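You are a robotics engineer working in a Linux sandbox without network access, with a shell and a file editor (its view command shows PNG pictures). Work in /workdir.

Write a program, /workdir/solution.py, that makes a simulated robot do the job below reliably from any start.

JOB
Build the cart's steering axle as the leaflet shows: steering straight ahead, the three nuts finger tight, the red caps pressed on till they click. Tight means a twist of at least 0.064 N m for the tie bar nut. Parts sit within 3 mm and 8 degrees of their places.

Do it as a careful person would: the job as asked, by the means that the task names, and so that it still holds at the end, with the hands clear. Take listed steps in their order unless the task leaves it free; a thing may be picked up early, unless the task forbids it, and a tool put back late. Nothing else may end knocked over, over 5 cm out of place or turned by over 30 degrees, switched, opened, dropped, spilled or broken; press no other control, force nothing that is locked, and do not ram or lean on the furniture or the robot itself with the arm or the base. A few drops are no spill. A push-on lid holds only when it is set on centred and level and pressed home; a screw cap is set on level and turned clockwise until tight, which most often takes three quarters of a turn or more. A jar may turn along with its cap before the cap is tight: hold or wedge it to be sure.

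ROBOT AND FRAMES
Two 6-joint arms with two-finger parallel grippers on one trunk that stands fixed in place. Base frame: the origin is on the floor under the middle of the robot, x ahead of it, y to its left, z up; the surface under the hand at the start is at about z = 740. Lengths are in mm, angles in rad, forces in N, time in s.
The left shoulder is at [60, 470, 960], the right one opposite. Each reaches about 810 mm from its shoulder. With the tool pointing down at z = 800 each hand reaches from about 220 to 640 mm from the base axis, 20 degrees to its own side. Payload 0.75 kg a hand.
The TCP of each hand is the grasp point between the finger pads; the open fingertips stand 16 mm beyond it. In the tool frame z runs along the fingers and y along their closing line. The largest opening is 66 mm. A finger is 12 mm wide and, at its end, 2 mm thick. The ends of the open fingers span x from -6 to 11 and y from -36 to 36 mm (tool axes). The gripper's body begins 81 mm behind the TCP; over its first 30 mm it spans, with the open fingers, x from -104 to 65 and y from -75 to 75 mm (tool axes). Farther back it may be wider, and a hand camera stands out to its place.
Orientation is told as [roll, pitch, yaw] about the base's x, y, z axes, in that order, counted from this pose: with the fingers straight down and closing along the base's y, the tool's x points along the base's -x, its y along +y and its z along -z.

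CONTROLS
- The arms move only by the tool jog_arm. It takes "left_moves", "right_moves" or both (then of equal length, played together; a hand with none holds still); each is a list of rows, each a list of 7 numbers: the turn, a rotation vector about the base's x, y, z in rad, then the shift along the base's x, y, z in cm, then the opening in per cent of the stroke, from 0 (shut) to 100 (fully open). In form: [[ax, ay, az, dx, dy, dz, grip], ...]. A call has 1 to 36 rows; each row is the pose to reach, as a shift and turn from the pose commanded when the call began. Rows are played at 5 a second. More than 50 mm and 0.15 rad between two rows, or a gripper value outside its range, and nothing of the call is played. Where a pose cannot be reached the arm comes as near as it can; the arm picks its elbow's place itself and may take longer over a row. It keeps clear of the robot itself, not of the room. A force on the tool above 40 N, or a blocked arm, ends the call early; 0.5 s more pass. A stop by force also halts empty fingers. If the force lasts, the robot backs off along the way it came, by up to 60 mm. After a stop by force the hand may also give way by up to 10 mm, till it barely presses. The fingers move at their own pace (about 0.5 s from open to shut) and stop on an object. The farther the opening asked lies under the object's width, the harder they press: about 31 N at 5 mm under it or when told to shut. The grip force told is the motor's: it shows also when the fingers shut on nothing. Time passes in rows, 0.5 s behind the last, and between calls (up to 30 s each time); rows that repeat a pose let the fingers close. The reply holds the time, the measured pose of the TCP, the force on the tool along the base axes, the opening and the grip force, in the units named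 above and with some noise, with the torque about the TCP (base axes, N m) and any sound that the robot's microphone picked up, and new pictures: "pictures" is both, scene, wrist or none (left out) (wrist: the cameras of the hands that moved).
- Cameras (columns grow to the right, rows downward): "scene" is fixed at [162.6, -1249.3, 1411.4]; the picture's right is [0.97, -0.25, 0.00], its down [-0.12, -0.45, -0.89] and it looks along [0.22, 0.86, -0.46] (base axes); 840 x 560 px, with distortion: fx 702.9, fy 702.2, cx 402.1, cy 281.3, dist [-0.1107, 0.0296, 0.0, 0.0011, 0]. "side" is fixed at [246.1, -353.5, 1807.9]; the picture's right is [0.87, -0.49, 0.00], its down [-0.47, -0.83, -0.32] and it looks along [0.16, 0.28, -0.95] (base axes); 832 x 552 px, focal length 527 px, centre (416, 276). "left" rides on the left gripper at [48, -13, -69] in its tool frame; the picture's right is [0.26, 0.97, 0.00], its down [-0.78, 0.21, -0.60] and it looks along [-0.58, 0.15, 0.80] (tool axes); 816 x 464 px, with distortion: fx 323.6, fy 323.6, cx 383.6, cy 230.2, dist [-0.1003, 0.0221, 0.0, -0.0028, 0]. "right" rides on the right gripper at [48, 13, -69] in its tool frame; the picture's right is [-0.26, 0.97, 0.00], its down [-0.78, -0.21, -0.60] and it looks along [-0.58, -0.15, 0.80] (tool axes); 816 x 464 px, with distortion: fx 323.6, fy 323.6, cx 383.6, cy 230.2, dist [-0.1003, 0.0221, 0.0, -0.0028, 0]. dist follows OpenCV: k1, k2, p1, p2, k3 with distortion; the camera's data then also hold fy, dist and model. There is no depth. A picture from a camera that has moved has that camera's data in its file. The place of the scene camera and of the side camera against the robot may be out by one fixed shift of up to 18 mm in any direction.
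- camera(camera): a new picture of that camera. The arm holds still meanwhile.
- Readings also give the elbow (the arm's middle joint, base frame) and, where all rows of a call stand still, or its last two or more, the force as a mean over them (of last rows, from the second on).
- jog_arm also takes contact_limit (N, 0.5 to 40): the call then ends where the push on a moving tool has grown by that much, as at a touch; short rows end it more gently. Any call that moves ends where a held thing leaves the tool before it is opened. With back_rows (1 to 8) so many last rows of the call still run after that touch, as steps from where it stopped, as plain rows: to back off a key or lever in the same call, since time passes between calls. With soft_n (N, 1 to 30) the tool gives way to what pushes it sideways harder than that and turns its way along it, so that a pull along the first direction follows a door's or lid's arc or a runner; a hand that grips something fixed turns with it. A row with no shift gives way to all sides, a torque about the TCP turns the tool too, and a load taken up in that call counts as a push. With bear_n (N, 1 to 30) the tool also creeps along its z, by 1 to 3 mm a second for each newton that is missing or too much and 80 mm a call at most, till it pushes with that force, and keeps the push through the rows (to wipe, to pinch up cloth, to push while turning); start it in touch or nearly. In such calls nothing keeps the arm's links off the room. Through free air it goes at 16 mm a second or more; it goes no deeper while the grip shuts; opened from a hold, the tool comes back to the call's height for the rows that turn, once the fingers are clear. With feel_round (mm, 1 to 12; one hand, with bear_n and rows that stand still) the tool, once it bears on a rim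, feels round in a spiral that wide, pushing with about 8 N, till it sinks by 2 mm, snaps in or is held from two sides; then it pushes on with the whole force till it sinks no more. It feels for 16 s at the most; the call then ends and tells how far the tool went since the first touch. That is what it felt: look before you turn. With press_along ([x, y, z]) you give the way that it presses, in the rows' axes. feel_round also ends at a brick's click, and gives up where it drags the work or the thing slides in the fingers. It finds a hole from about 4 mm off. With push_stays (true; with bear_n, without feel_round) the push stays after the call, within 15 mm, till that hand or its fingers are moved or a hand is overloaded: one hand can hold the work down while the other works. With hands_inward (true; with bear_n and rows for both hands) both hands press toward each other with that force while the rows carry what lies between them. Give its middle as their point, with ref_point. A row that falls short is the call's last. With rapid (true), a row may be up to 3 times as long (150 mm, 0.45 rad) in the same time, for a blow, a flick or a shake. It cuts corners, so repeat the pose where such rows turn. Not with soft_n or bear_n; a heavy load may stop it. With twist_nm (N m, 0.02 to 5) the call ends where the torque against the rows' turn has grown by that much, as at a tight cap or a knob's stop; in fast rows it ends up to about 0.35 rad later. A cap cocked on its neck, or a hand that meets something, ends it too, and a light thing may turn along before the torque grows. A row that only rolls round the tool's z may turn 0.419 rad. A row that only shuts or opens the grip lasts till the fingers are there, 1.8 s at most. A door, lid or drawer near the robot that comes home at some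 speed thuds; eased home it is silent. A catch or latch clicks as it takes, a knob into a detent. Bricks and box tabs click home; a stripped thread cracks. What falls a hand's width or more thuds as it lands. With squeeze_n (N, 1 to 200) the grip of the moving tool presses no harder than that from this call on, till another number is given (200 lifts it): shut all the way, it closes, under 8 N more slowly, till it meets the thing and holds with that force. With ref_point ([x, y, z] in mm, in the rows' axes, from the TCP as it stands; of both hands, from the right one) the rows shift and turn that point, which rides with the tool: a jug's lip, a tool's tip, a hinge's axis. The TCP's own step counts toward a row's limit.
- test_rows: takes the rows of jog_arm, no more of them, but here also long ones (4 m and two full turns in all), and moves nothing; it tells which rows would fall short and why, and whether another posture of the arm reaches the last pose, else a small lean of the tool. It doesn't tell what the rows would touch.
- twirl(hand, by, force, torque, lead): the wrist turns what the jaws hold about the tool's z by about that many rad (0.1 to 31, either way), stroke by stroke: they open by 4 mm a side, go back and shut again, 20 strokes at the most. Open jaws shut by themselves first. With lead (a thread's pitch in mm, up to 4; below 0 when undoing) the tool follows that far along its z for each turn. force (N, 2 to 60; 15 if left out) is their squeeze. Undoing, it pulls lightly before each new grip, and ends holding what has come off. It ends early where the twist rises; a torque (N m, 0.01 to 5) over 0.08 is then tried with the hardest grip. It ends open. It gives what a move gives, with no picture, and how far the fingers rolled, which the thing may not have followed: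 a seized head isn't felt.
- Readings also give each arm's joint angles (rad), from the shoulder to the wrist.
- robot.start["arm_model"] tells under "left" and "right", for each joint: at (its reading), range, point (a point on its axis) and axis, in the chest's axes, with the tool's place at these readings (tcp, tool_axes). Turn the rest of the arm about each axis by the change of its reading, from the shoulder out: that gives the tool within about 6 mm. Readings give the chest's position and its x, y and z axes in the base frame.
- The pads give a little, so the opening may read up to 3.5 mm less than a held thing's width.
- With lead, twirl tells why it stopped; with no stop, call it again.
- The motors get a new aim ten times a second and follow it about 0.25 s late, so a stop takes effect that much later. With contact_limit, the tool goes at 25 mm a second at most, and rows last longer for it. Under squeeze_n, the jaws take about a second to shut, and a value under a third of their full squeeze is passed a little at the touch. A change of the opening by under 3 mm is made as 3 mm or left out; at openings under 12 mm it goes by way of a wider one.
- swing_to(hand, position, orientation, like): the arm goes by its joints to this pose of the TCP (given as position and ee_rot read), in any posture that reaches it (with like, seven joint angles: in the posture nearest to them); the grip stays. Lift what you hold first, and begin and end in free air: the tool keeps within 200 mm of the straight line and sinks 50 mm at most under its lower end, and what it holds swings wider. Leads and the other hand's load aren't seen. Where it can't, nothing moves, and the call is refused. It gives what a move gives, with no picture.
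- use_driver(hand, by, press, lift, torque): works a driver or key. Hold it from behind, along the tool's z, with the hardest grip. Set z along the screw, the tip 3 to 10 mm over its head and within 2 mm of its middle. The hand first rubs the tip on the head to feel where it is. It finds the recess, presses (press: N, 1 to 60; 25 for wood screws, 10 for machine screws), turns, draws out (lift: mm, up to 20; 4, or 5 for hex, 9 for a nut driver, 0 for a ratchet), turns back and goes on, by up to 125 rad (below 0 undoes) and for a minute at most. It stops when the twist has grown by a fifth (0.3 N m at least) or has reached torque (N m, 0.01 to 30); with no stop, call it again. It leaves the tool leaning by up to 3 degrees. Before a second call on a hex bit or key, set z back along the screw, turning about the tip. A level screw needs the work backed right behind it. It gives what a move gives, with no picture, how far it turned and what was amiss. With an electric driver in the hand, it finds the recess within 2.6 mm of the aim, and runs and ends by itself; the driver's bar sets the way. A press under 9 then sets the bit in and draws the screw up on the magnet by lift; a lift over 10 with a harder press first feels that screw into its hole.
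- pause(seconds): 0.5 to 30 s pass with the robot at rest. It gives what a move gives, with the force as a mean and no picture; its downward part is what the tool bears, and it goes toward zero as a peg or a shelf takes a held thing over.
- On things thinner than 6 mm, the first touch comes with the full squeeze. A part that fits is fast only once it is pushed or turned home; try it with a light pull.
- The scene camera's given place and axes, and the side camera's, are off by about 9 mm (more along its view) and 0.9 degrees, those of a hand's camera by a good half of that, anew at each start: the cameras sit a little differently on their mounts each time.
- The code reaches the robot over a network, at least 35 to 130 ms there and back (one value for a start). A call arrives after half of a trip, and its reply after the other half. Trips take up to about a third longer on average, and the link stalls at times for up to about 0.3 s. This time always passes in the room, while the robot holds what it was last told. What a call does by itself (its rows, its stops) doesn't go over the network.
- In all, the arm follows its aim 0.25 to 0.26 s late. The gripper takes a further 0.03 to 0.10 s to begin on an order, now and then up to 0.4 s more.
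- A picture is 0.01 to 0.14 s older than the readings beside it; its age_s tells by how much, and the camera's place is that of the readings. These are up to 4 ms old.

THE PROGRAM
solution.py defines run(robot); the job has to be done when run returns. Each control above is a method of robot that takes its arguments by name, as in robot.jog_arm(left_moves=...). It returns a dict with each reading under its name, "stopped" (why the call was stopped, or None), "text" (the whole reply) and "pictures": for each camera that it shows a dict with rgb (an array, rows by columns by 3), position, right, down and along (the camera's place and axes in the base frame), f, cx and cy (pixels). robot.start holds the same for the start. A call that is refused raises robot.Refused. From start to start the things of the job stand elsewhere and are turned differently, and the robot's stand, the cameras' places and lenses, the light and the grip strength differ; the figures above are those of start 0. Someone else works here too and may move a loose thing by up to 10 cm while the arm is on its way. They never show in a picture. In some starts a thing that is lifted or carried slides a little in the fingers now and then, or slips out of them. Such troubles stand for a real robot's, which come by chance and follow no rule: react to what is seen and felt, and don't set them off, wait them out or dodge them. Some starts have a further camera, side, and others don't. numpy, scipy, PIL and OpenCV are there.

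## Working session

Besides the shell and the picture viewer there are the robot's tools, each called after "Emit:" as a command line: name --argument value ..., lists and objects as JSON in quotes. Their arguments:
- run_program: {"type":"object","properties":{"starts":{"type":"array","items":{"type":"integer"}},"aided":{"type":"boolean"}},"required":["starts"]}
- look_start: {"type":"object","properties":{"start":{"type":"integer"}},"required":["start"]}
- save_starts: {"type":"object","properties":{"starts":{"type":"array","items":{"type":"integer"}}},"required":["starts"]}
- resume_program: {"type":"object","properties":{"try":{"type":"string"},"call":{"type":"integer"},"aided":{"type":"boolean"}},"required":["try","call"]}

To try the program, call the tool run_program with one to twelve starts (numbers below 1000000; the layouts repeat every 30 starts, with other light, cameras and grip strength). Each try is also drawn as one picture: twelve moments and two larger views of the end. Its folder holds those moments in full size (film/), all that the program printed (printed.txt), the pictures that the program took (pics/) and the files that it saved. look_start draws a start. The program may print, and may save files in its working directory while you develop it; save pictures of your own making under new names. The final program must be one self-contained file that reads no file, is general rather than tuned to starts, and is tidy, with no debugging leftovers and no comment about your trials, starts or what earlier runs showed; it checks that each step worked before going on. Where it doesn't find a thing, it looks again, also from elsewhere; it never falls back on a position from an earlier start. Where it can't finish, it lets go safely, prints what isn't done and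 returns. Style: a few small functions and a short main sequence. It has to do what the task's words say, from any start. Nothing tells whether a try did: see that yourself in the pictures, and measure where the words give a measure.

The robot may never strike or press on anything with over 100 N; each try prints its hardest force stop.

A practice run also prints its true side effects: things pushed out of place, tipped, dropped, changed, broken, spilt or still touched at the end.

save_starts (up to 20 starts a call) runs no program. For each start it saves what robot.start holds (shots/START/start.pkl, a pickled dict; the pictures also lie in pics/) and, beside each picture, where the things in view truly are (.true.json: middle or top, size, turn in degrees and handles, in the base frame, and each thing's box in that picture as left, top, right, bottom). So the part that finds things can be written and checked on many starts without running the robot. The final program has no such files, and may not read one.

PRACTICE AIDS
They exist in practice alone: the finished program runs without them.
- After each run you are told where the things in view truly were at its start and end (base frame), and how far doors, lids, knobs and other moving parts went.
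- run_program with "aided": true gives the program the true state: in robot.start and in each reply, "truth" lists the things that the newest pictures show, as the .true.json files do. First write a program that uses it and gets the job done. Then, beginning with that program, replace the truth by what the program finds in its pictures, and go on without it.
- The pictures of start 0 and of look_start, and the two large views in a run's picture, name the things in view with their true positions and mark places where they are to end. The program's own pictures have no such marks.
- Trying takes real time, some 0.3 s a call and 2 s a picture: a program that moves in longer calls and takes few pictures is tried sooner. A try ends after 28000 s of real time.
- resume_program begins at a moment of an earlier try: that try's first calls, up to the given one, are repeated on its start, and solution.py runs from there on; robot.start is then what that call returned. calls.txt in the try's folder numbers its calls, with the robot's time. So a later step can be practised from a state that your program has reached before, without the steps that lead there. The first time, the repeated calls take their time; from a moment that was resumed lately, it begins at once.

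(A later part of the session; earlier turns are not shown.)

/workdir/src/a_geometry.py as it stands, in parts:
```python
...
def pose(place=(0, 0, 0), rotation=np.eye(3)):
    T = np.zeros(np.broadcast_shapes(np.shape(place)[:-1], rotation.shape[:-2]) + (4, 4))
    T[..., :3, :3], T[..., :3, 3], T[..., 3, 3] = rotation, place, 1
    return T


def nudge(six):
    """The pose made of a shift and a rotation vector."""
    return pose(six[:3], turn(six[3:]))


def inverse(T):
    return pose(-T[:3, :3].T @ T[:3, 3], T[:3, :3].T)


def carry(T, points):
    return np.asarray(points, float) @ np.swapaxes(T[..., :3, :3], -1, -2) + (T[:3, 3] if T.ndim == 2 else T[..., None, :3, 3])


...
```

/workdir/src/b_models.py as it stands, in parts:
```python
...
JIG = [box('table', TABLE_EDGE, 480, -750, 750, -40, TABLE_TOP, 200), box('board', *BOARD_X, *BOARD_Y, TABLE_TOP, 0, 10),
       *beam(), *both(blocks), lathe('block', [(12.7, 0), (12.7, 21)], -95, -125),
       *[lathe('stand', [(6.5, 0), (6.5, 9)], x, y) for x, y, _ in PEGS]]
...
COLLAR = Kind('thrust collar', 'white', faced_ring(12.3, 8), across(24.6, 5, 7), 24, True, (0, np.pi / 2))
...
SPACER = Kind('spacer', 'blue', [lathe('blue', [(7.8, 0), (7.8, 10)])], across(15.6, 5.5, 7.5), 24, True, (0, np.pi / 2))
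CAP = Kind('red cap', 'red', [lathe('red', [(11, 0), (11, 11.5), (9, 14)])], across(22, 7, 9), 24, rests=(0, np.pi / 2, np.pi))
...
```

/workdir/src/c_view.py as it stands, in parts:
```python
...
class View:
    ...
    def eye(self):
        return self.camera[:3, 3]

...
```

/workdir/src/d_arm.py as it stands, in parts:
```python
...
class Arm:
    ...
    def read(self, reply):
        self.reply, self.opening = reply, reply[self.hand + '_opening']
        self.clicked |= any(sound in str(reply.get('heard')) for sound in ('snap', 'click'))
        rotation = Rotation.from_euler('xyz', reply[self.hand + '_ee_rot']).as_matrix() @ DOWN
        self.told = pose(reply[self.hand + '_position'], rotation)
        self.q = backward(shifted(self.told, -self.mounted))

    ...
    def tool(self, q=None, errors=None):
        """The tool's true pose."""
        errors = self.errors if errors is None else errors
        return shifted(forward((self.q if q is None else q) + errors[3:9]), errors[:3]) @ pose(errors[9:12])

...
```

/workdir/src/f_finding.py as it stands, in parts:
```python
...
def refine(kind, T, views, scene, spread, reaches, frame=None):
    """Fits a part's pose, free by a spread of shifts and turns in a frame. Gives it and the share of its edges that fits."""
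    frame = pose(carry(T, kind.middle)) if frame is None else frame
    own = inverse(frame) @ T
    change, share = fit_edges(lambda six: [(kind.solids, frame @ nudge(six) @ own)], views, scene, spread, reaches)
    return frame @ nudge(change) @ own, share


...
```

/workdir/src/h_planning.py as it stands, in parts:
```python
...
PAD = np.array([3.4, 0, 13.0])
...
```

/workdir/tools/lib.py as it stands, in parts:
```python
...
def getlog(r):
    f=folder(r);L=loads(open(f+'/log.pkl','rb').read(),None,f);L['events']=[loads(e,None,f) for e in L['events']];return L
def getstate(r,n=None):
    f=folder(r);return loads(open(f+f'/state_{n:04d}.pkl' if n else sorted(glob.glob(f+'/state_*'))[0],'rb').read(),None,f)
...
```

```bash
cd /workdir && cat > /tmp/y1.py <<'E'
exec(open('/workdir/tools/lib.py').read())
for r in sys.argv[1:]:
    rows={'left':[],'right':[]};t=time.time()
    for e in getlog(r)['events']:
        if e[1]=='held' and e[2] in (CAP,SPACER,COLLAR):
            _,tag,kind,T,(v,),parts,i=e
            if len(rows[v.hand])>=9: continue
            scene=[(JIG,np.eye(4))]+[(p.kind.solids,p.pose) for j,p in enumerate(parts) if j!=i]
            pad=v.tool@pose(PAD)
            f=max((refine(kind,pad@nudge((0,y,0,0,0,0))@inverse(pad)@T,[v],scene,[2,2.5,1.2,.02,.1,.02],(14,8,4,2.5),pad) for y in (0,-1.5,1.5)),key=lambda f:f[1])
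            y0=carry(inverse(v.tool)@T,kind.middle)[1];y=carry(inverse(v.tool)@f[0],kind.middle)[1]
            rows[v.hand].append((y0,y,f[1]))
    b=getstate(r)
    for a in b.arms:
        R=np.array(rows[a.hand]).reshape(-1,3)
        print(r,a.hand[0],'finger',a.errors[9:12].round(1),'cam',a.errors[12:15].round(1),'y',R[:,1].round(1),'share',R[:,2].round(1).mean().round(2) if len(R) else '',flush=True)
E
(python3 /tmp/y1.py 030_start95 030_start91 030_start92 030_start94 030_start97 030_start99 > /tmp/y1a.txt &  python3 /tmp/y1.py 030_start100 030_start105 030_start106 030_start108 030_start112 030_start114 > /tmp/y1b.txt; wait); cat /tmp/y1a.txt /tmp/y1b.txt
```

```text
030_start95 r finger [-1.   1.1 -0.9] cam [-5.6 -7.6  0.3] y [-1.9 -1.8 -2.  -1.1 -1.7 -2.  -2.6 -2.3  0.1] share 0.64
030_start95 l finger [0.1 0.4 0.7] cam [-6.   0.4  6.5] y [ 0.3  0.1  0.1  0.2  0.5 -0.3 -0.6  0.  -0.4] share 0.66
030_start91 r finger [ 0.2 -0.8 -0.8] cam [ 6.3 -1.7  9.8] y [-0.4 -0.3 -0.5 -0.6 -0.6 -0.4 -0.8 -0.6  0.6] share 0.76
030_start91 l finger [-0.1 -0.   0.3] cam [ 1.   5.7 -7.7] y [-0.2 -0.9 -1.2 -1.3 -1.  -0.7 -0.5 -0.3  0.2] share 0.8
030_start92 r finger [-0.2  0.8 -1.1] cam [-5.8  2.5 -1.8] y [-0.2 -0.3 -0.2 -0.1 -0.6 -0.3 -0.4 -0.1  0.1] share 0.67
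030_start92 l finger [ 0.3 -0.1 -0.2] cam [5.1 3.9 2. ] y [-0.2  0.3  0.3  0.6  0.3  0.   0.3 -0.   0.7] share 0.62
030_start94 r finger [ 0.3 -0.1 -0.1] cam [ 3.9  1.5 -0.5] y [ 0.4  0.3 -0.   0.   0.1 -0.1  0.8  0.1  0.5] share 0.84
030_start94 l finger [-0.1  0.4  0.3] cam [ 0.1 -1.7 -3.4] y [-0.   0.1 -1.1 -1.   0.5  0.3  0.3 -0.8 -0.2] share 0.79
030_start97 r finger [ 0.7  0.8 -0.5] cam [-5.7 -1.  -9.4] y [-0.7  0.7  0.9  0.6  0.2 -0.1 -0.1  0.1  0.1] share 0.77
030_start97 l finger [ 0.3 -0.3  0.4] cam [ 0.6 -3.  -5.3] y [0.5 0.2 0.4 0.1 0.4 0.1 0.2 0.  0.1] share 0.68
030_start99 r finger [ 0.   0.9 -0.5] cam [-2.4 -2.8  2.8] y [-0.7 -0.2 -0.6 -0.3 -0.  -1.3 -1.2 -0.5 -0.2] share 0.74
030_start99 l finger [0.  0.  0.1] cam [-1.1  0.3  7.3] y [ 0.3 -0.3 -0.5 -0.4  0.5  0.5  0.5  0.2  0.4] share 0.63
030_start100 r finger [ 0.3  0.8 -0.8] cam [-2.4 -6.7 -4.6] y [0.6 0.8 0.7 0.3 0.1 0.5 0.3 0.1 0.4] share 0.77
030_start100 l finger [-0.2 -0.3 -0.1] cam [  1.8  -3.8 -10.8] y [-0.2  0.   0.4  0.3 -0.2 -0.3 -0.5 -0.5 -0.6] share 0.69
030_start105 r finger [ 0.5  0.6 -0.3] cam [-2.  -0.3  0.9] y [ 0.3  0.6 -0.2  0.1  0.3  0.3  0.   0.1  0.4] share 0.8
030_start105 l finger [ 0.4 -0.1 -0.2] cam [-1.9  4.2 -3.7] y [-0.2  0.2  0.1 -0.2 -0.1 -0.  -0.6 -0.3 -0.3] share 0.76
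030_start106 r finger [ 0.   0.5 -0.6] cam [ 0.7 -1.2  1.3] y [0.  0.4 0.6 0.  0.7 0.6 0.8] share 0.83
030_start106 l finger [-0.2 -0.2  0.5] cam [-1.4 -5.7 -0.7] y [ 0.  -0.2 -0.3  0.2  0.1  0.2 -0.1 -0.  -0.4] share 0.74
030_start108 r finger [ 1.1 -0.7 -0.6] cam [-1.6 -2.   1.8] y [ 1.2  1.6 -0.5  0.7  1.8  1.4  1.   1.7  1.4] share 0.72
030_start108 l finger [ 0.  -0.8  0.1] cam [ 2.7  0.8 -1.1] y [ 0.5 -0.5  0.5  0.2 -0.1  0.8  0.3 -0.   0. ] share 0.62
030_start112 r finger [ 0.5  1.  -0.5] cam [-6.5 -0.7  1. ] y [ 0.   0.5 -0.3  0.1 -0.8  0.3 -2.2  0.7  0.2] share 0.67
030_start112 l finger [ 0.1 -0.2  0.5] cam [ 2.1  2.8 -5. ] y [-0.2 -0.5  0.1  0.1 -0.4 -0.2 -0.3 -0.3] share 0.68
030_start114 r finger [ 0.9  0.9 -0.7] cam [-3.9  2.5  9.8] y [0.4 0.4 0.2 0.4 0.4 0.4 0.4 0.2 0.7] share 0.79
030_start114 l finger [ 0.3 -0.1 -0.3] cam [ 5.4  5.8 -5.2] y [ 0.   0.5  0.9  0.7  0.7 -0.3  0.1 -0.  -0.2] share 0.77
```

```bash
cd /workdir && wc -l src/* && cat tools/build.py && cat tools/sub.py
```

```text
   177 src/a_geometry.py
   189 src/b_models.py
   155 src/c_view.py
   214 src/d_arm.py
    49 src/e_calibration.py
   429 src/f_finding.py
    88 src/g_moving.py
   221 src/h_planning.py
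   438 src/i_actions.py
   175 src/j_fastening.py
   130 src/k_main.py
  2265 total
"""usage: build.py [limit_s] [extra.py] [state_file] | build.py final"""
import sys,glob,re,base64,zlib
src=''.join(open(f).read() for f in sorted(glob.glob('/workdir/src/*.py')))
a=sys.argv[1:]
if a[:1]==['final']:
    src='\n'.join(l.replace('  # final','') for l in src.split('\n') if not l.rstrip().endswith('# dev'))
else:
    src='\n'.join(l for l in src.split('\n') if not l.rstrip().endswith('# final'))
    for f in a[1:]:
        if f.endswith('.py'): src+='\n'+open(f).read()
    st=[f for f in a if f.endswith('.pkl')]
    call=int(re.search(r'state_(\d+)',st[0]).group(1)) if st else 0
    src+=open('/workdir/tools/hooks.py').read().replace('CALL0',str(call))
    src+='STATE = %r\n'%(base64.b64encode(zlib.compress(open(st[0],'rb').read())) if st else None)
    src+=open('/workdir/tools/watchdog.txt').read().replace('LIMIT_S',a[0])
    print('resume at',call)
compile(src,'solution.py','exec');open('/workdir/solution.py','w').write(src)
def sub(f,a,b):
    f='/workdir/src/'+[x for x in __import__('os').listdir('/workdir/src') if x.startswith(f)][0] if len(f)==1 else f
    s=open(f).read();assert s.count(a)==1,(f,s.count(a),a);open(f,'w').write(s.replace(a,b))
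def cut(f,a,b,new):
    f='/workdir/src/'+[x for x in __import__('os').listdir('/workdir/src') if x.startswith(f)][0] if len(f)==1 else f
    s=open(f).read();assert s.count(a)==1,(f,s.count(a),a);i=s.index(a);j=s.index(b,i+1) if b else len(s);open(f,'w').write(s[:i]+new+s[j:])
```

```bash
cd /workdir && cat src/i_*
```

```text
# ---------------------------------------------------------------- picking up and putting down

TABLE_GRID = np.mgrid[-170:231:25, -550:526:25].reshape(2, -1).T


def examine(bench, part, views, least=0.0):
    """Takes a part's pose from fresh views, or strikes it off the bench if they do not show it."""
    relief = bench.relief(part) if part.middle[2] > BEAM_TOP + 5 else bench.ground(part)
    T, score, _ = locate(part.kind, part.middle, 6 + part.kind.radius / 6, views, bench.scene(part), relief)
    say('examine', part.kind.name, round(score, 2), carry(T, part.kind.middle), 'moved', carry(T, part.kind.middle) - part.middle, 'tilt', round(np.degrees(angle_between(T[:3, 2], Z))))  # dev
    event('examine', part.kind, T, views, bench.parts, bench.parts.index(part))  # dev
    if score < (least if part.kind.turns > 1 else 0.3):
        bench.strike_off(part)
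        raise Trouble(f'the {part.kind.name} is not where it was seen')
    part.pose = T


def look_closely(bench, part, least=0.0):
    arm, distance = bench.nearest_arm(part.middle), 150 + part.kind.radius
    first = look_at(bench, arm, part.middle, distance, floor=12)
    examine(bench, part, [first, look_at(bench, arm, part.middle, distance, [first.tool] * 2, 12)], least)


def feasible(plan, part):
    if np.isinf(plan.cost):
        raise Trouble(f'no hand can take the {part.kind.name}')
    return plan


def approach(bench, part, seat):
    """Looks at a part from two sides, ending over it. Gives the plan to carry it."""
    plan = plan_carry(bench, part, seat)
    if np.isinf(plan.cost):
        try:
            look_closely(bench, part)
            plan = feasible(plan_carry(bench, part, seat), part)
        except Trouble:
            bench.strike_off(part)
            bench.avoided.append(part.middle)
            raise
    arm, hover = plan.arm, shifted(plan.tool, Z * HOVER)
    views = [look_at(bench, arm, part.middle, 125 + 0.6 * part.kind.radius, [hover] * 2, 12)]
    arm.width = min(STROKE, plan.width + 30)
    travel(bench, arm, hover, picture=True)
    examine(bench, part, views + [arm.look()])
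    plan = feasible(plan_carry(bench, part, seat, [arm]), part)
    say('plan', arm.hand, round(plan.cost, 1), plan.final, plan.goal[:3, 3], 'tilt', round(np.degrees(angle_between(plan.tool[:3, 2], -Z))))  # dev
    return plan


def take_hold(bench, part, plan):
    """Comes down on a part and shuts the fingers, which centre it between them."""
    arm, hover = plan.arm, shifted(plan.tool, Z * HOVER)
    arm.width = plan.width + ROOM
    if norm(gap(arm.tool(), hover) * (1, 1, 1, 60, 60, 60)) > 15:
        travel(bench, arm, hover)
    for height in (18, 8, 0):
        arm.slide(shifted(plan.tool, Z * height), touch=not height)
        if arm.touches and arm.tool()[2, 3] > plan.tool[2, 3] + height + 7:
            arm.rise(HOVER, touch=True)
            raise Trouble(f'a finger is held up over the {part.kind.name}')
    say('at grasp', gap(plan.tool, arm.tool()) * [1, 1, 1, 57, 57, 57])  # dev
    arm.trim(plan.tool, tolerance=1.8, tries=2)
    if not arm.touches and bench.relief(part).clearance(carry(plan.tool, hand_points(arm.width))) < 0.5:
        arm.slide(shifted(plan.tool, -3 * Z), touch=True)
    arm.grip(0)
    say('gripped', gap(plan.tool, arm.tool()) * [1, 1, 1, 57, 57, 57], arm.opening, 'of', plan.width)  # dev
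    arm.load, arm.held = part, inverse(arm.tool()) @ part.pose
    arm.held[1, 3] = (inverse(plan.tool) @ part.pose)[1, 3]


def pick_up(bench, part, plan):
    take_hold(bench, part, plan)
    if not plan.arm.holds(plan.width):
        let_go(plan.arm, max(plan.width, plan.arm.opening), HOVER)
        bench.strike_off(part)
        raise Trouble(f'the fingers have missed the {part.kind.name}')
    plan.arm.slide(shifted(plan.tool, Z * HOVER), picture=True)
    check_hold(bench, plan.arm, plan.width)


def pose_in_hand(kind, T, view, scene):
    """A held part's pose and the share of its edges that fits. A round part may have slid or pivoted, and a link spun in its hub."""
    pad, best = view.tool @ pose(PAD), (T, -1)
    if kind.turns > 1:
        spread, pivots = [2, 0.6, 1.2, 0.02, 0.1 if kind.turns > 6 else 0.03, 0.02], (0, -0.3, 0.3, -0.6, 0.6) if kind.turns > 6 else (0,)
        starts = [[pad @ nudge((x, 0, z, 0, pivot, 0)) @ inverse(pad) @ T for pivot in pivots] for z in (0, 2.5, -2.5) for x in (0, -2.5, 2.5)]
    else:
        spread = [1.5, 1.2, 0.5, 0.02, 0.06, 0.06]
        starts = [[T @ pose(rotation=turn(Z * spin))] for spin in ((0, -0.15, 0.15, -0.3, 0.3) if kind in LINKS else (0,))]
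    for group in starts:
        for start in group:
            found = refine(kind, start, [view], scene, spread, (14, 8, 4, 2.5), pad)
            best = found if found[1] > best[1] + 0.12 else best
            if best[1] > 0.6:
                return best
        if best[1] > 0.45:
            break
    return best


def check_hold(bench, arm, width):
    """Makes sure that the part is in the hand, and measures how it lies there. Gives the share of its edges that fits."""
    view, kind = arm.look(), arm.load.kind
    if not arm.holds(width):
        raise Trouble(f'the {kind.name} is not between the fingers')
    T, share = pose_in_hand(kind, arm.carried, view, bench.scene())
    event('held', kind, T, [view], bench.parts, bench.parts.index(arm.load))  # dev
    held = inverse(arm.tool()) @ T
    say('in hand', round(share, 2), arm.opening, carry(held @ inverse(arm.held), PAD) - PAD, np.degrees(turn_of(held @ inverse(arm.held))))  # dev
    arm.held, arm.load.pose = held, T
    if share < 0.2 and kind.turns == 1:
        raise Trouble(f'the {kind.name} has turned between the fingers')
    return share


def let_go(arm, width, rise):
    """Takes the load off the arm's springs, opens the fingers and lifts the hand for a picture."""
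    arm.slack = np.zeros(6)
    arm.follow([arm.q], touch=True)
    if arm.load is not None:
        arm.load.pose, arm.load = arm.carried, None
    arm.grip(width + PLAY)
    arm.rise(rise, picture=True)


def lower(arm, goal, **options):
    """Moves the held part straight to a pose. Gives how far from it the part stays."""
    arm.slide(goal @ inverse(arm.held), **options)
    return arm.carried[:3, 3] - goal[:3, 3]


def set_down(bench, arm, goal, width):
    part, goal = arm.load, rested(arm.load.kind, goal, bench.relief())
    travel(bench, arm, shifted(goal, Z * 25) @ inverse(arm.held))
    lower(arm, shifted(goal, Z * 6))
    lower(arm, shifted(goal, -Z), touch=True)
    say('set down', gap(goal, arm.carried) * [1, 1, 1, 57, 57, 57])  # dev
    let_go(arm, width, HOVER)
    examine(bench, part, [arm.look()])


def take_stock(bench, kind, views, checked):
    """Looks for parts in these views, and then closely at the doubtful ones whose places have not been checked."""
    for part in bench.find(kind, views):
        if all(norm(part.middle - place) > 20 for place in checked) and bench.admit(part):
            checked.append(part.middle)
            with contextlib.suppress(Trouble):
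                look_closely(bench, part, 0.2)


def least_seen(bench, views, aims):
    """The place round which most of the table is yet to be seen twice from near by, away from earlier aims and best on the working arm's side."""
    places, scene = np.c_[TABLE_GRID, JIG_RELIEF.under(TABLE_GRID) + 5], bench.scene()
    seen = sum((view.shows(places, scene) & (norm(places - view.eye, axis=1) < 340) for view in views), np.zeros(len(places)))
    worth = np.exp(-(norm(places[:, None] - places, axis=2) / 90) ** 2) @ np.exp(-seen)
    for aim in aims:
        worth *= 1 - 0.7 * np.exp(-(norm(places - aim, axis=1) / 90) ** 2)
    return places[np.argmax(worth * [0.5 if bench.nearest_arm(place).parked else 1 for place in places])]


def seek(bench, kind):
    """Looks for a missing part, first round where the last one went missing and then wherever the table has been seen least."""
    views, bench.views, checked = bench.views, [], []
    aims = [] if views else [bench.lost] * 2
    for rank in range(16):
        aims += [least_seen(bench, views, aims)] if rank == len(aims) else []
        place = aims[rank]
        for distance in (260, 150) if rank == 1 else (220, 220):
            with contextlib.suppress(Trouble):
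                views.append(look_at(bench, bench.nearest_arm(place), place, distance, [view.tool for view in views if view.aims_near(place)], 25))
        say('seek', kind.name, place.round())  # dev
        take_stock(bench, kind, views[-4:], checked)
        if kind not in bench.missing():
            return
    bench.avoided = []
    if not bench.loose(kind):
        raise Trouble(f'no {kind.name} is to be found')


def lift_clear(arm):
    """Lifts what a hand holds over the pins by short steps, and eases the grip if it is jammed."""
    for _ in range(10):
        low = arm.tool()[2, 3]
        arm.rise(12 if arm.opening > EMPTY else 40, touch=True)
        if arm.tool()[2, 3] < low + 3:
            arm.grip(0, squeeze_n=3)
        elif arm.carried[2, 3] > PIN_TOP + 8:
            break
    arm.grip(0, squeeze_n=200, pictures='wrist')


def recover(bench, seat=None):
    """After trouble: lays down what a hand still holds, and strikes off what it has lost, unless that is in its seat."""
    for arm in bench.arms:
        part = arm.load
        if part is not None:
            part.pose = arm.carried
            lift_clear(arm)
            if arm.opening > EMPTY:
                lay_aside(bench, arm)
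                continue
            arm.load = None
            if seat and norm((part.pose - seat.pose)[:2, 3]) < 15:
                check_seat(bench, arm, part, seat)
            else:
                bench.strike_off(part)


def lay_aside(bench, arm):
    """Sets the held part down on a free place. A washer is let go at a slant, so that it cannot stay on its edge."""
    part = arm.load
    rotation = arm.tool()[:3, :3] @ turn((X + Y) * 0.28 * (part.kind is WASHER)) @ arm.held[:3, :3]
    poses = pose(BAR_RESTS) if part.kind is TIE_BAR else free_places(bench, part, part.middle, YAWS @ rotation)[:200]
    tools = shifted(poses, Z * 8) @ inverse(arm.held)
    costs = hand_cost(arm, tools, arm.opening + PLAY, bench.relief()).clip(0, 100)
    for ends in (shifted(tools, -8 * Z), shifted(tools, Z * HOVER)):
        costs += 200 * ~arm.reaches(ends) + 20 * norm((arm.tool(arm.joints(ends)) - ends)[:, :3, 3], axis=1)
    set_down(bench, arm, poses[costs.argmin()], max(arm.opening, 20))


# ---------------------------------------------------------------- fitting parts

def likeliest(tried):
    """The offset from the sighted place at which a pin most likely is, given those at which it was not."""
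    offsets = np.mgrid[-4:4.1:0.25, -4:4.1:0.25, 0:1].reshape(3, -1).T
    odds = np.exp(-(norm(offsets, axis=1) / 2.6) ** 2)
    for offset in tried:
        odds *= 1 - 0.6 * np.exp(-(norm((offsets - offset)[:, :2], axis=1) / 1.8) ** 2)
    return offsets[odds.argmax()]


def line_up(bench, plan, seat, aside):
    """Looks at the held part and its host, and holds it just over its pin. Gives its pose in the seat as the camera sees that."""
    arm = plan.arm
    lower(arm, pose(seat.pose[:3, 3] + aside + Z * (seat.rise + (28 if seat.on_stud else 8)), plan.goal[:3, :3]), picture=True)
    check_hold(bench, arm, plan.width)
    if angle_between(arm.held[2, :3], plan.release[:3, 2] @ plan.goal[:3, :3]) > 0.45:
        raise Trouble(f'the {arm.load.kind.name} has turned between the fingers')
    goal = pose(bench.sight(arm.look(), seat), plan.goal[:3, :3])
    for height in (9, 3.5) if seat.on_stud else (3.5,):
        lower(arm, shifted(goal, aside + Z * (seat.rise + height)))
    arm.trim(shifted(goal, aside + Z * (seat.rise + 3)), arm.held, 0.8)
    say('lined up', aside[:2], gap(goal, arm.carried) * [1, 1, 1, 57, 57, 57])  # dev
    return goal


def offers(bench, plan, seat, depth):
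    """Lowers the held part on its pin again and again, round about the sighted place. Yields its pose in the seat and its offset."""
    arm, tried = plan.arm, []
    travel(bench, arm, shifted(plan.goal, Z * (seat.rise + (40 if seat.on_stud else 20))) @ inverse(arm.held))
    for _ in range(3 if arm.load.kind is TIE_BAR else 6):
        aside = likeliest(tried)
        goal = line_up(bench, plan, seat, aside)
        tried.append((arm.carried - goal)[:3, 3])
        aim, thin = shifted(goal, aside + Z * (seat.rise - depth)), arm.load.kind is WASHER
        left = lower(arm, aim, touch=True, picture=thin)[2]
        if 3.8 < left < 6 < seat.rise:
            say('half in', gap(goal, arm.carried) * [1, 1, 1, 57, 57, 57], arm.reply[arm.hand + '_force'])  # dev
            lower(arm, shifted(aim, -aside / 2 - 5 * Z), touch=True, picture=thin)
        say('threading', gap(goal, arm.carried) * [1, 1, 1, 57, 57, 57], 'rise', seat.rise, arm.reply[arm.hand + '_force'])  # dev
        fits = not thin or check_hold(bench, arm, plan.width) > 0.3 and arm.load.tilt < 0.3
        reached = (arm.carried - goal)[:3, 3]
        if fits:
            yield goal, reached
        tried.append(reached)
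        arm.rise(14)
    raise Trouble(f'the {arm.load.kind.name} does not go on its pin')


def started(bench, plan, seat):
    """Offers the held part till it goes farther down its pin than the hand gives under the push. Gives its pose in the seat."""
    return next(goal for goal, offset in offers(bench, plan, seat, 8)
                if offset[2] + max(plan.arm.push - 2.5, 0) / 6 < seat.rise - 4.2 and norm(offset[:2]) < 4.5)


def slide_down(arm, goal):
    """Takes a part that is started on its pin down to its seat, pushing harder and rocking it where it binds."""
    stalls = 0
    while stalls < 6:
        *aside, start = (arm.carried - goal)[:3, 3]
        if norm(aside) > 7.5 and arm.load.kind is not TIE_BAR:
            raise Trouble(f'the {arm.load.kind.name} has slid off its pin')
        if start < (2.5 if stalls < 2 else 5):
            return
        over, rock = max(start - 16, -2.5 - 2 * min(stalls, 3)), turn(Z * 1.9 * stalls) @ X * 0.025 * (stalls > 1)
        left = over + lower(arm, pose(goal[:3, 3] + Z * over, turn(rock) @ goal[:3, :3]), touch=True)[2]
        say('down', stalls, gap(goal, arm.carried) * [1, 1, 1, 57, 57, 57], arm.reply[arm.hand + '_force'])  # dev
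        stalls += left > start - 4
    raise Trouble(f'the {arm.load.kind.name} sticks on its pin')


def facing(view, place, asides, heights):
    """A grid of points on the upright plane through a place that faces a camera."""
    side = unit(np.cross(place - view.eye, Z))
    return place + np.array([[Z * height + side * aside for aside in asides] for height in heights])


def seat_score(bench, part, view):
    """How well a picture agrees with a part lying in its seat."""
    shift, scene = bench.track(view, part if part.kind in LINKS else part.seat.host, 0.3), bench.scene(part)
    if part.kind is NUT:
        beside = facing(view, carry(part.seat.host.pose, (LEVER, 0, NUT_START - 1)) + shift, (-5.8, -5, 5, 5.8), (-3, -1, 1, 3))
        say('seat nut', view.share(beside, 'brass'))  # dev
        return view.share(beside, 'brass') - 0.3
    height, reaches = (1, (5, 3, 2)) if part.kind is WASHER else (4, (12, 6, 3, 2))
    T, share = refine(part.kind, shifted(part.pose, shift), [view], scene, [0.5, 0.5, height, 0.01, 0.01, 0.01], reaches, part.seat.pose)
    overlap, area = agreement(part.kind, T[None], [Patch(view, part.middle, part.kind.radius + 15, scene)])[:, 0]
    say('seat', part.kind.name, round(overlap / max(area, 1), 2), round(share, 2), T[:3, 3] - shift - part.seat.pose[:3, 3])  # dev
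    event('seat', part.kind, T, [view], bench.parts, bench.parts.index(part))  # dev
    return min(overlap / max(area, 1), 4 * share - 1.25)


def check_seat(bench, arm, part, seat):
    """Makes sure, from several sides if need be, that a part that has left the hand lies in its seat and not on top of its pin."""
    part.pose, part.seat = pose(seat.pose[:3, 3], righting(part.pose[:3, 2]) @ part.pose[:3, :3]), seat
    views = [arm.look()]
    scores = [seat_score(bench, part, views[-1])]
    for distance in (190, 150, 230):
        if max(scores) < 0.1:
            views.append(look_at(bench, arm, part.middle, distance + 0.5 * part.kind.radius, [view.tool for view in views], 20))
            scores.append(seat_score(bench, part, views[-1]))
    if max(scores) < -0.2:
        part.pose, part.seat = shifted(part.pose, Z * seat.rise), None
        examine(bench, part, views[-3:])
        if norm((part.pose - seat.pose)[:3, 3]) > 3:
            raise Trouble(f'the {part.kind.name} is not in its seat')
        part.seat = seat


def leave_in_seat(bench, plan, seat, goal):
    arm, part = plan.arm, plan.arm.load
    slide_down(arm, shifted(goal, Z * seat.drop))
    let_go(arm, plan.width, max(seat.rise + 10, HOVER))
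    check_seat(bench, arm, part, seat)


def slide_on(bench, plan, seat):
    """Slides the held part down its pin or stud."""
    leave_in_seat(bench, plan, seat, started(bench, plan, seat))


def slide_bar_on(bench, plan, seat):
    """Lowers the tie bar on the studs. While an end stays on top of its stud, the bar is twisted and draws the other links to and fro."""
    angle = np.mean([yaw_of(link.pose) for link in links(bench)])
    goal = started(bench, plan, Seat(bench.beam, seat.host.pose[:3, 3] + turn(Z * angle) @ seat.place, seat.rise))
    for swing, twist in [(0, 0), *((0.045 * swing, 0.017 * twist) for twist in (0, 1, -1) for swing in (1, -1, 0)), (0.09, 0), (-0.09, 0)]:
        there = shifted(goal, (turn(Z * (angle + swing)) - turn(Z * angle)) @ X * LEVER) @ pose(rotation=turn(Z * twist))
        if plan.arm.carried[2, 3] < there[2, 3] + 9 and (swing or twist):
            lower(plan.arm, shifted(there, Z * 11.5), touch=True)
        miss = lower(plan.arm, shifted(there, Z * 2), touch=True)
        say('bar', swing, twist, gap(there, plan.arm.carried) * [1, 1, 1, 57, 57, 57], plan.arm.reply[plan.arm.hand + '_force'])  # dev
        if miss[2] < 3.9:
            return leave_in_seat(bench, plan, seat, there)
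    raise Trouble('the tie bar does not go on all three studs')


def passes_bar(bench, link):
    """Looks whether a link's stud stands out of the tie bar, with no spacer to be seen round its foot."""
    views = []
    for _ in range(3):
        views.append(observe(bench, link, LEVER, views))
        place = carry(link.pose, (LEVER, 0, 18)) + bench.track(views[-1], link)
        stud, foot = facing(views[-1], place, (-2.5, -1, 1, 2.5), (3, 5, 7, 9)), place + [np.c_[circle(0, 0, 7), np.zeros(32)]]
        say('passes', link.kind.name, views[-1].share(stud, 'brass', 'white'), views[-1].share(foot, 'blue'))  # dev
        if views[-1].share(stud, 'brass', 'white') > 0.4 and views[-1].share(foot, 'blue') < 0.2:
            return True
    return False


def draw_bar(bench, bar, cost):
    """Draws the tie bar along its rests, if that lowers a cost by much."""
    def total(T):
        lying, bar.pose = bar.pose, T
        after, bar.pose = cost(), lying
        return after + (0 if T is lying else 2 + plan_haul(bench, bar, T, relief).cost / 4)
    relief = bench.relief(bar)
    goal = min([bar.pose, *pose(BAR_RESTS[1:])], key=total) if abs(bar.pose[2, 3] - BAR_RESTS[0, 2]) < 4 else bar.pose
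    if goal is not bar.pose:
        arm = plan_haul(bench, bar, goal, relief).arm
        examine(bench, bar, [look_at(bench, arm, carry(bar.pose, Y * 70 * arm.side), 230)])
        plan = feasible(plan_haul(bench, bar, goal, relief), bar)
        take_hold(bench, bar, plan)
        plan.arm.slide(plan.release)
        plan.arm.trim(plan.release, tolerance=12)
        let_go(plan.arm, plan.width + 5, HOVER)
        bar.pose = goal


def move_aside(bench, part):
    """Takes a loose part to a place on the board where the links do not come, away from the table's edge."""
    for _ in range(3):
        spots = [T[:3, 3] for T in free_places(bench, part, part.middle * Y + 300 * X, YAWS[:1]) if not swept(T[:3, 3], 45)]
        seat = min((Seat(bench.beam, spot, HOVER) for spot in spots[:4]), key=lambda seat: plan_carry(bench, part, seat).cost, default=None)
        if seat is None or not swept(part.middle, 25 if part.kind is DRAWBAR_PIN else 40):
            return
        plan = approach(bench, part, seat)
        pick_up(bench, part, plan)
        set_down(bench, plan.arm, plan.release @ plan.arm.held, plan.width)


def uncover(bench, part, seat):
    """Moves the tie bar or a link off a part that it hides from the fingers. If the seat swings too, the part is brought into the open."""
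    for bar in bench.loose(TIE_BAR) if np.isinf(grasp_cost(bench, part)) else []:
        draw_bar(bench, bar, lambda: grasp_cost(bench, part))
    swing = plan_uncovering(bench, part)
    if swing:
        say('uncover', part.kind.name, part.middle, swing[0].kind.name, swing[1])  # dev
        stands_at(bench, *swing, 0.1)
        if swing[0] is seat.host or bench.tied:
            move_aside(bench, part)
            raise Trouble(f'the {part.kind.name} lay under the steering')


def fit(bench, kind, seat, method=slide_on):
    """Fetches a part of this kind, by way of the board if need be, and fits it. Gives the part in the seat."""
    recover(bench, seat)
    for _ in range(8):
        if bench.occupant(kind, seat):
            return bench.occupant(kind, seat)
        mark(bench, kind.name)  # dev
        if kind in bench.missing():
            seek(bench, kind)
        perched = [part for part in bench.loose(kind) if norm((part.pose - seat.pose)[:3, 3] - Z * seat.rise) < 9]
        part = min(perched or bench.loose(kind), key=lambda part: plan_carry(bench, part, seat).cost)
        if kind is TIE_BAR:
            draw_bar(bench, part, lambda: plan_carry(bench, part, seat).cost)
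        elif kind.turns > 1 and not perched:
            uncover(bench, part, seat)
        plan = approach(bench, part, seat)
        pick_up(bench, part, plan)
        if plan.final:
            plan.goal = shifted(plan.goal, -Z * seat.drop)
            method(bench, plan, seat)
        else:
            set_down(bench, plan.arm, plan.release @ plan.arm.held, plan.width)
    raise Trouble(f'the {kind.name} has not come to its seat')
```

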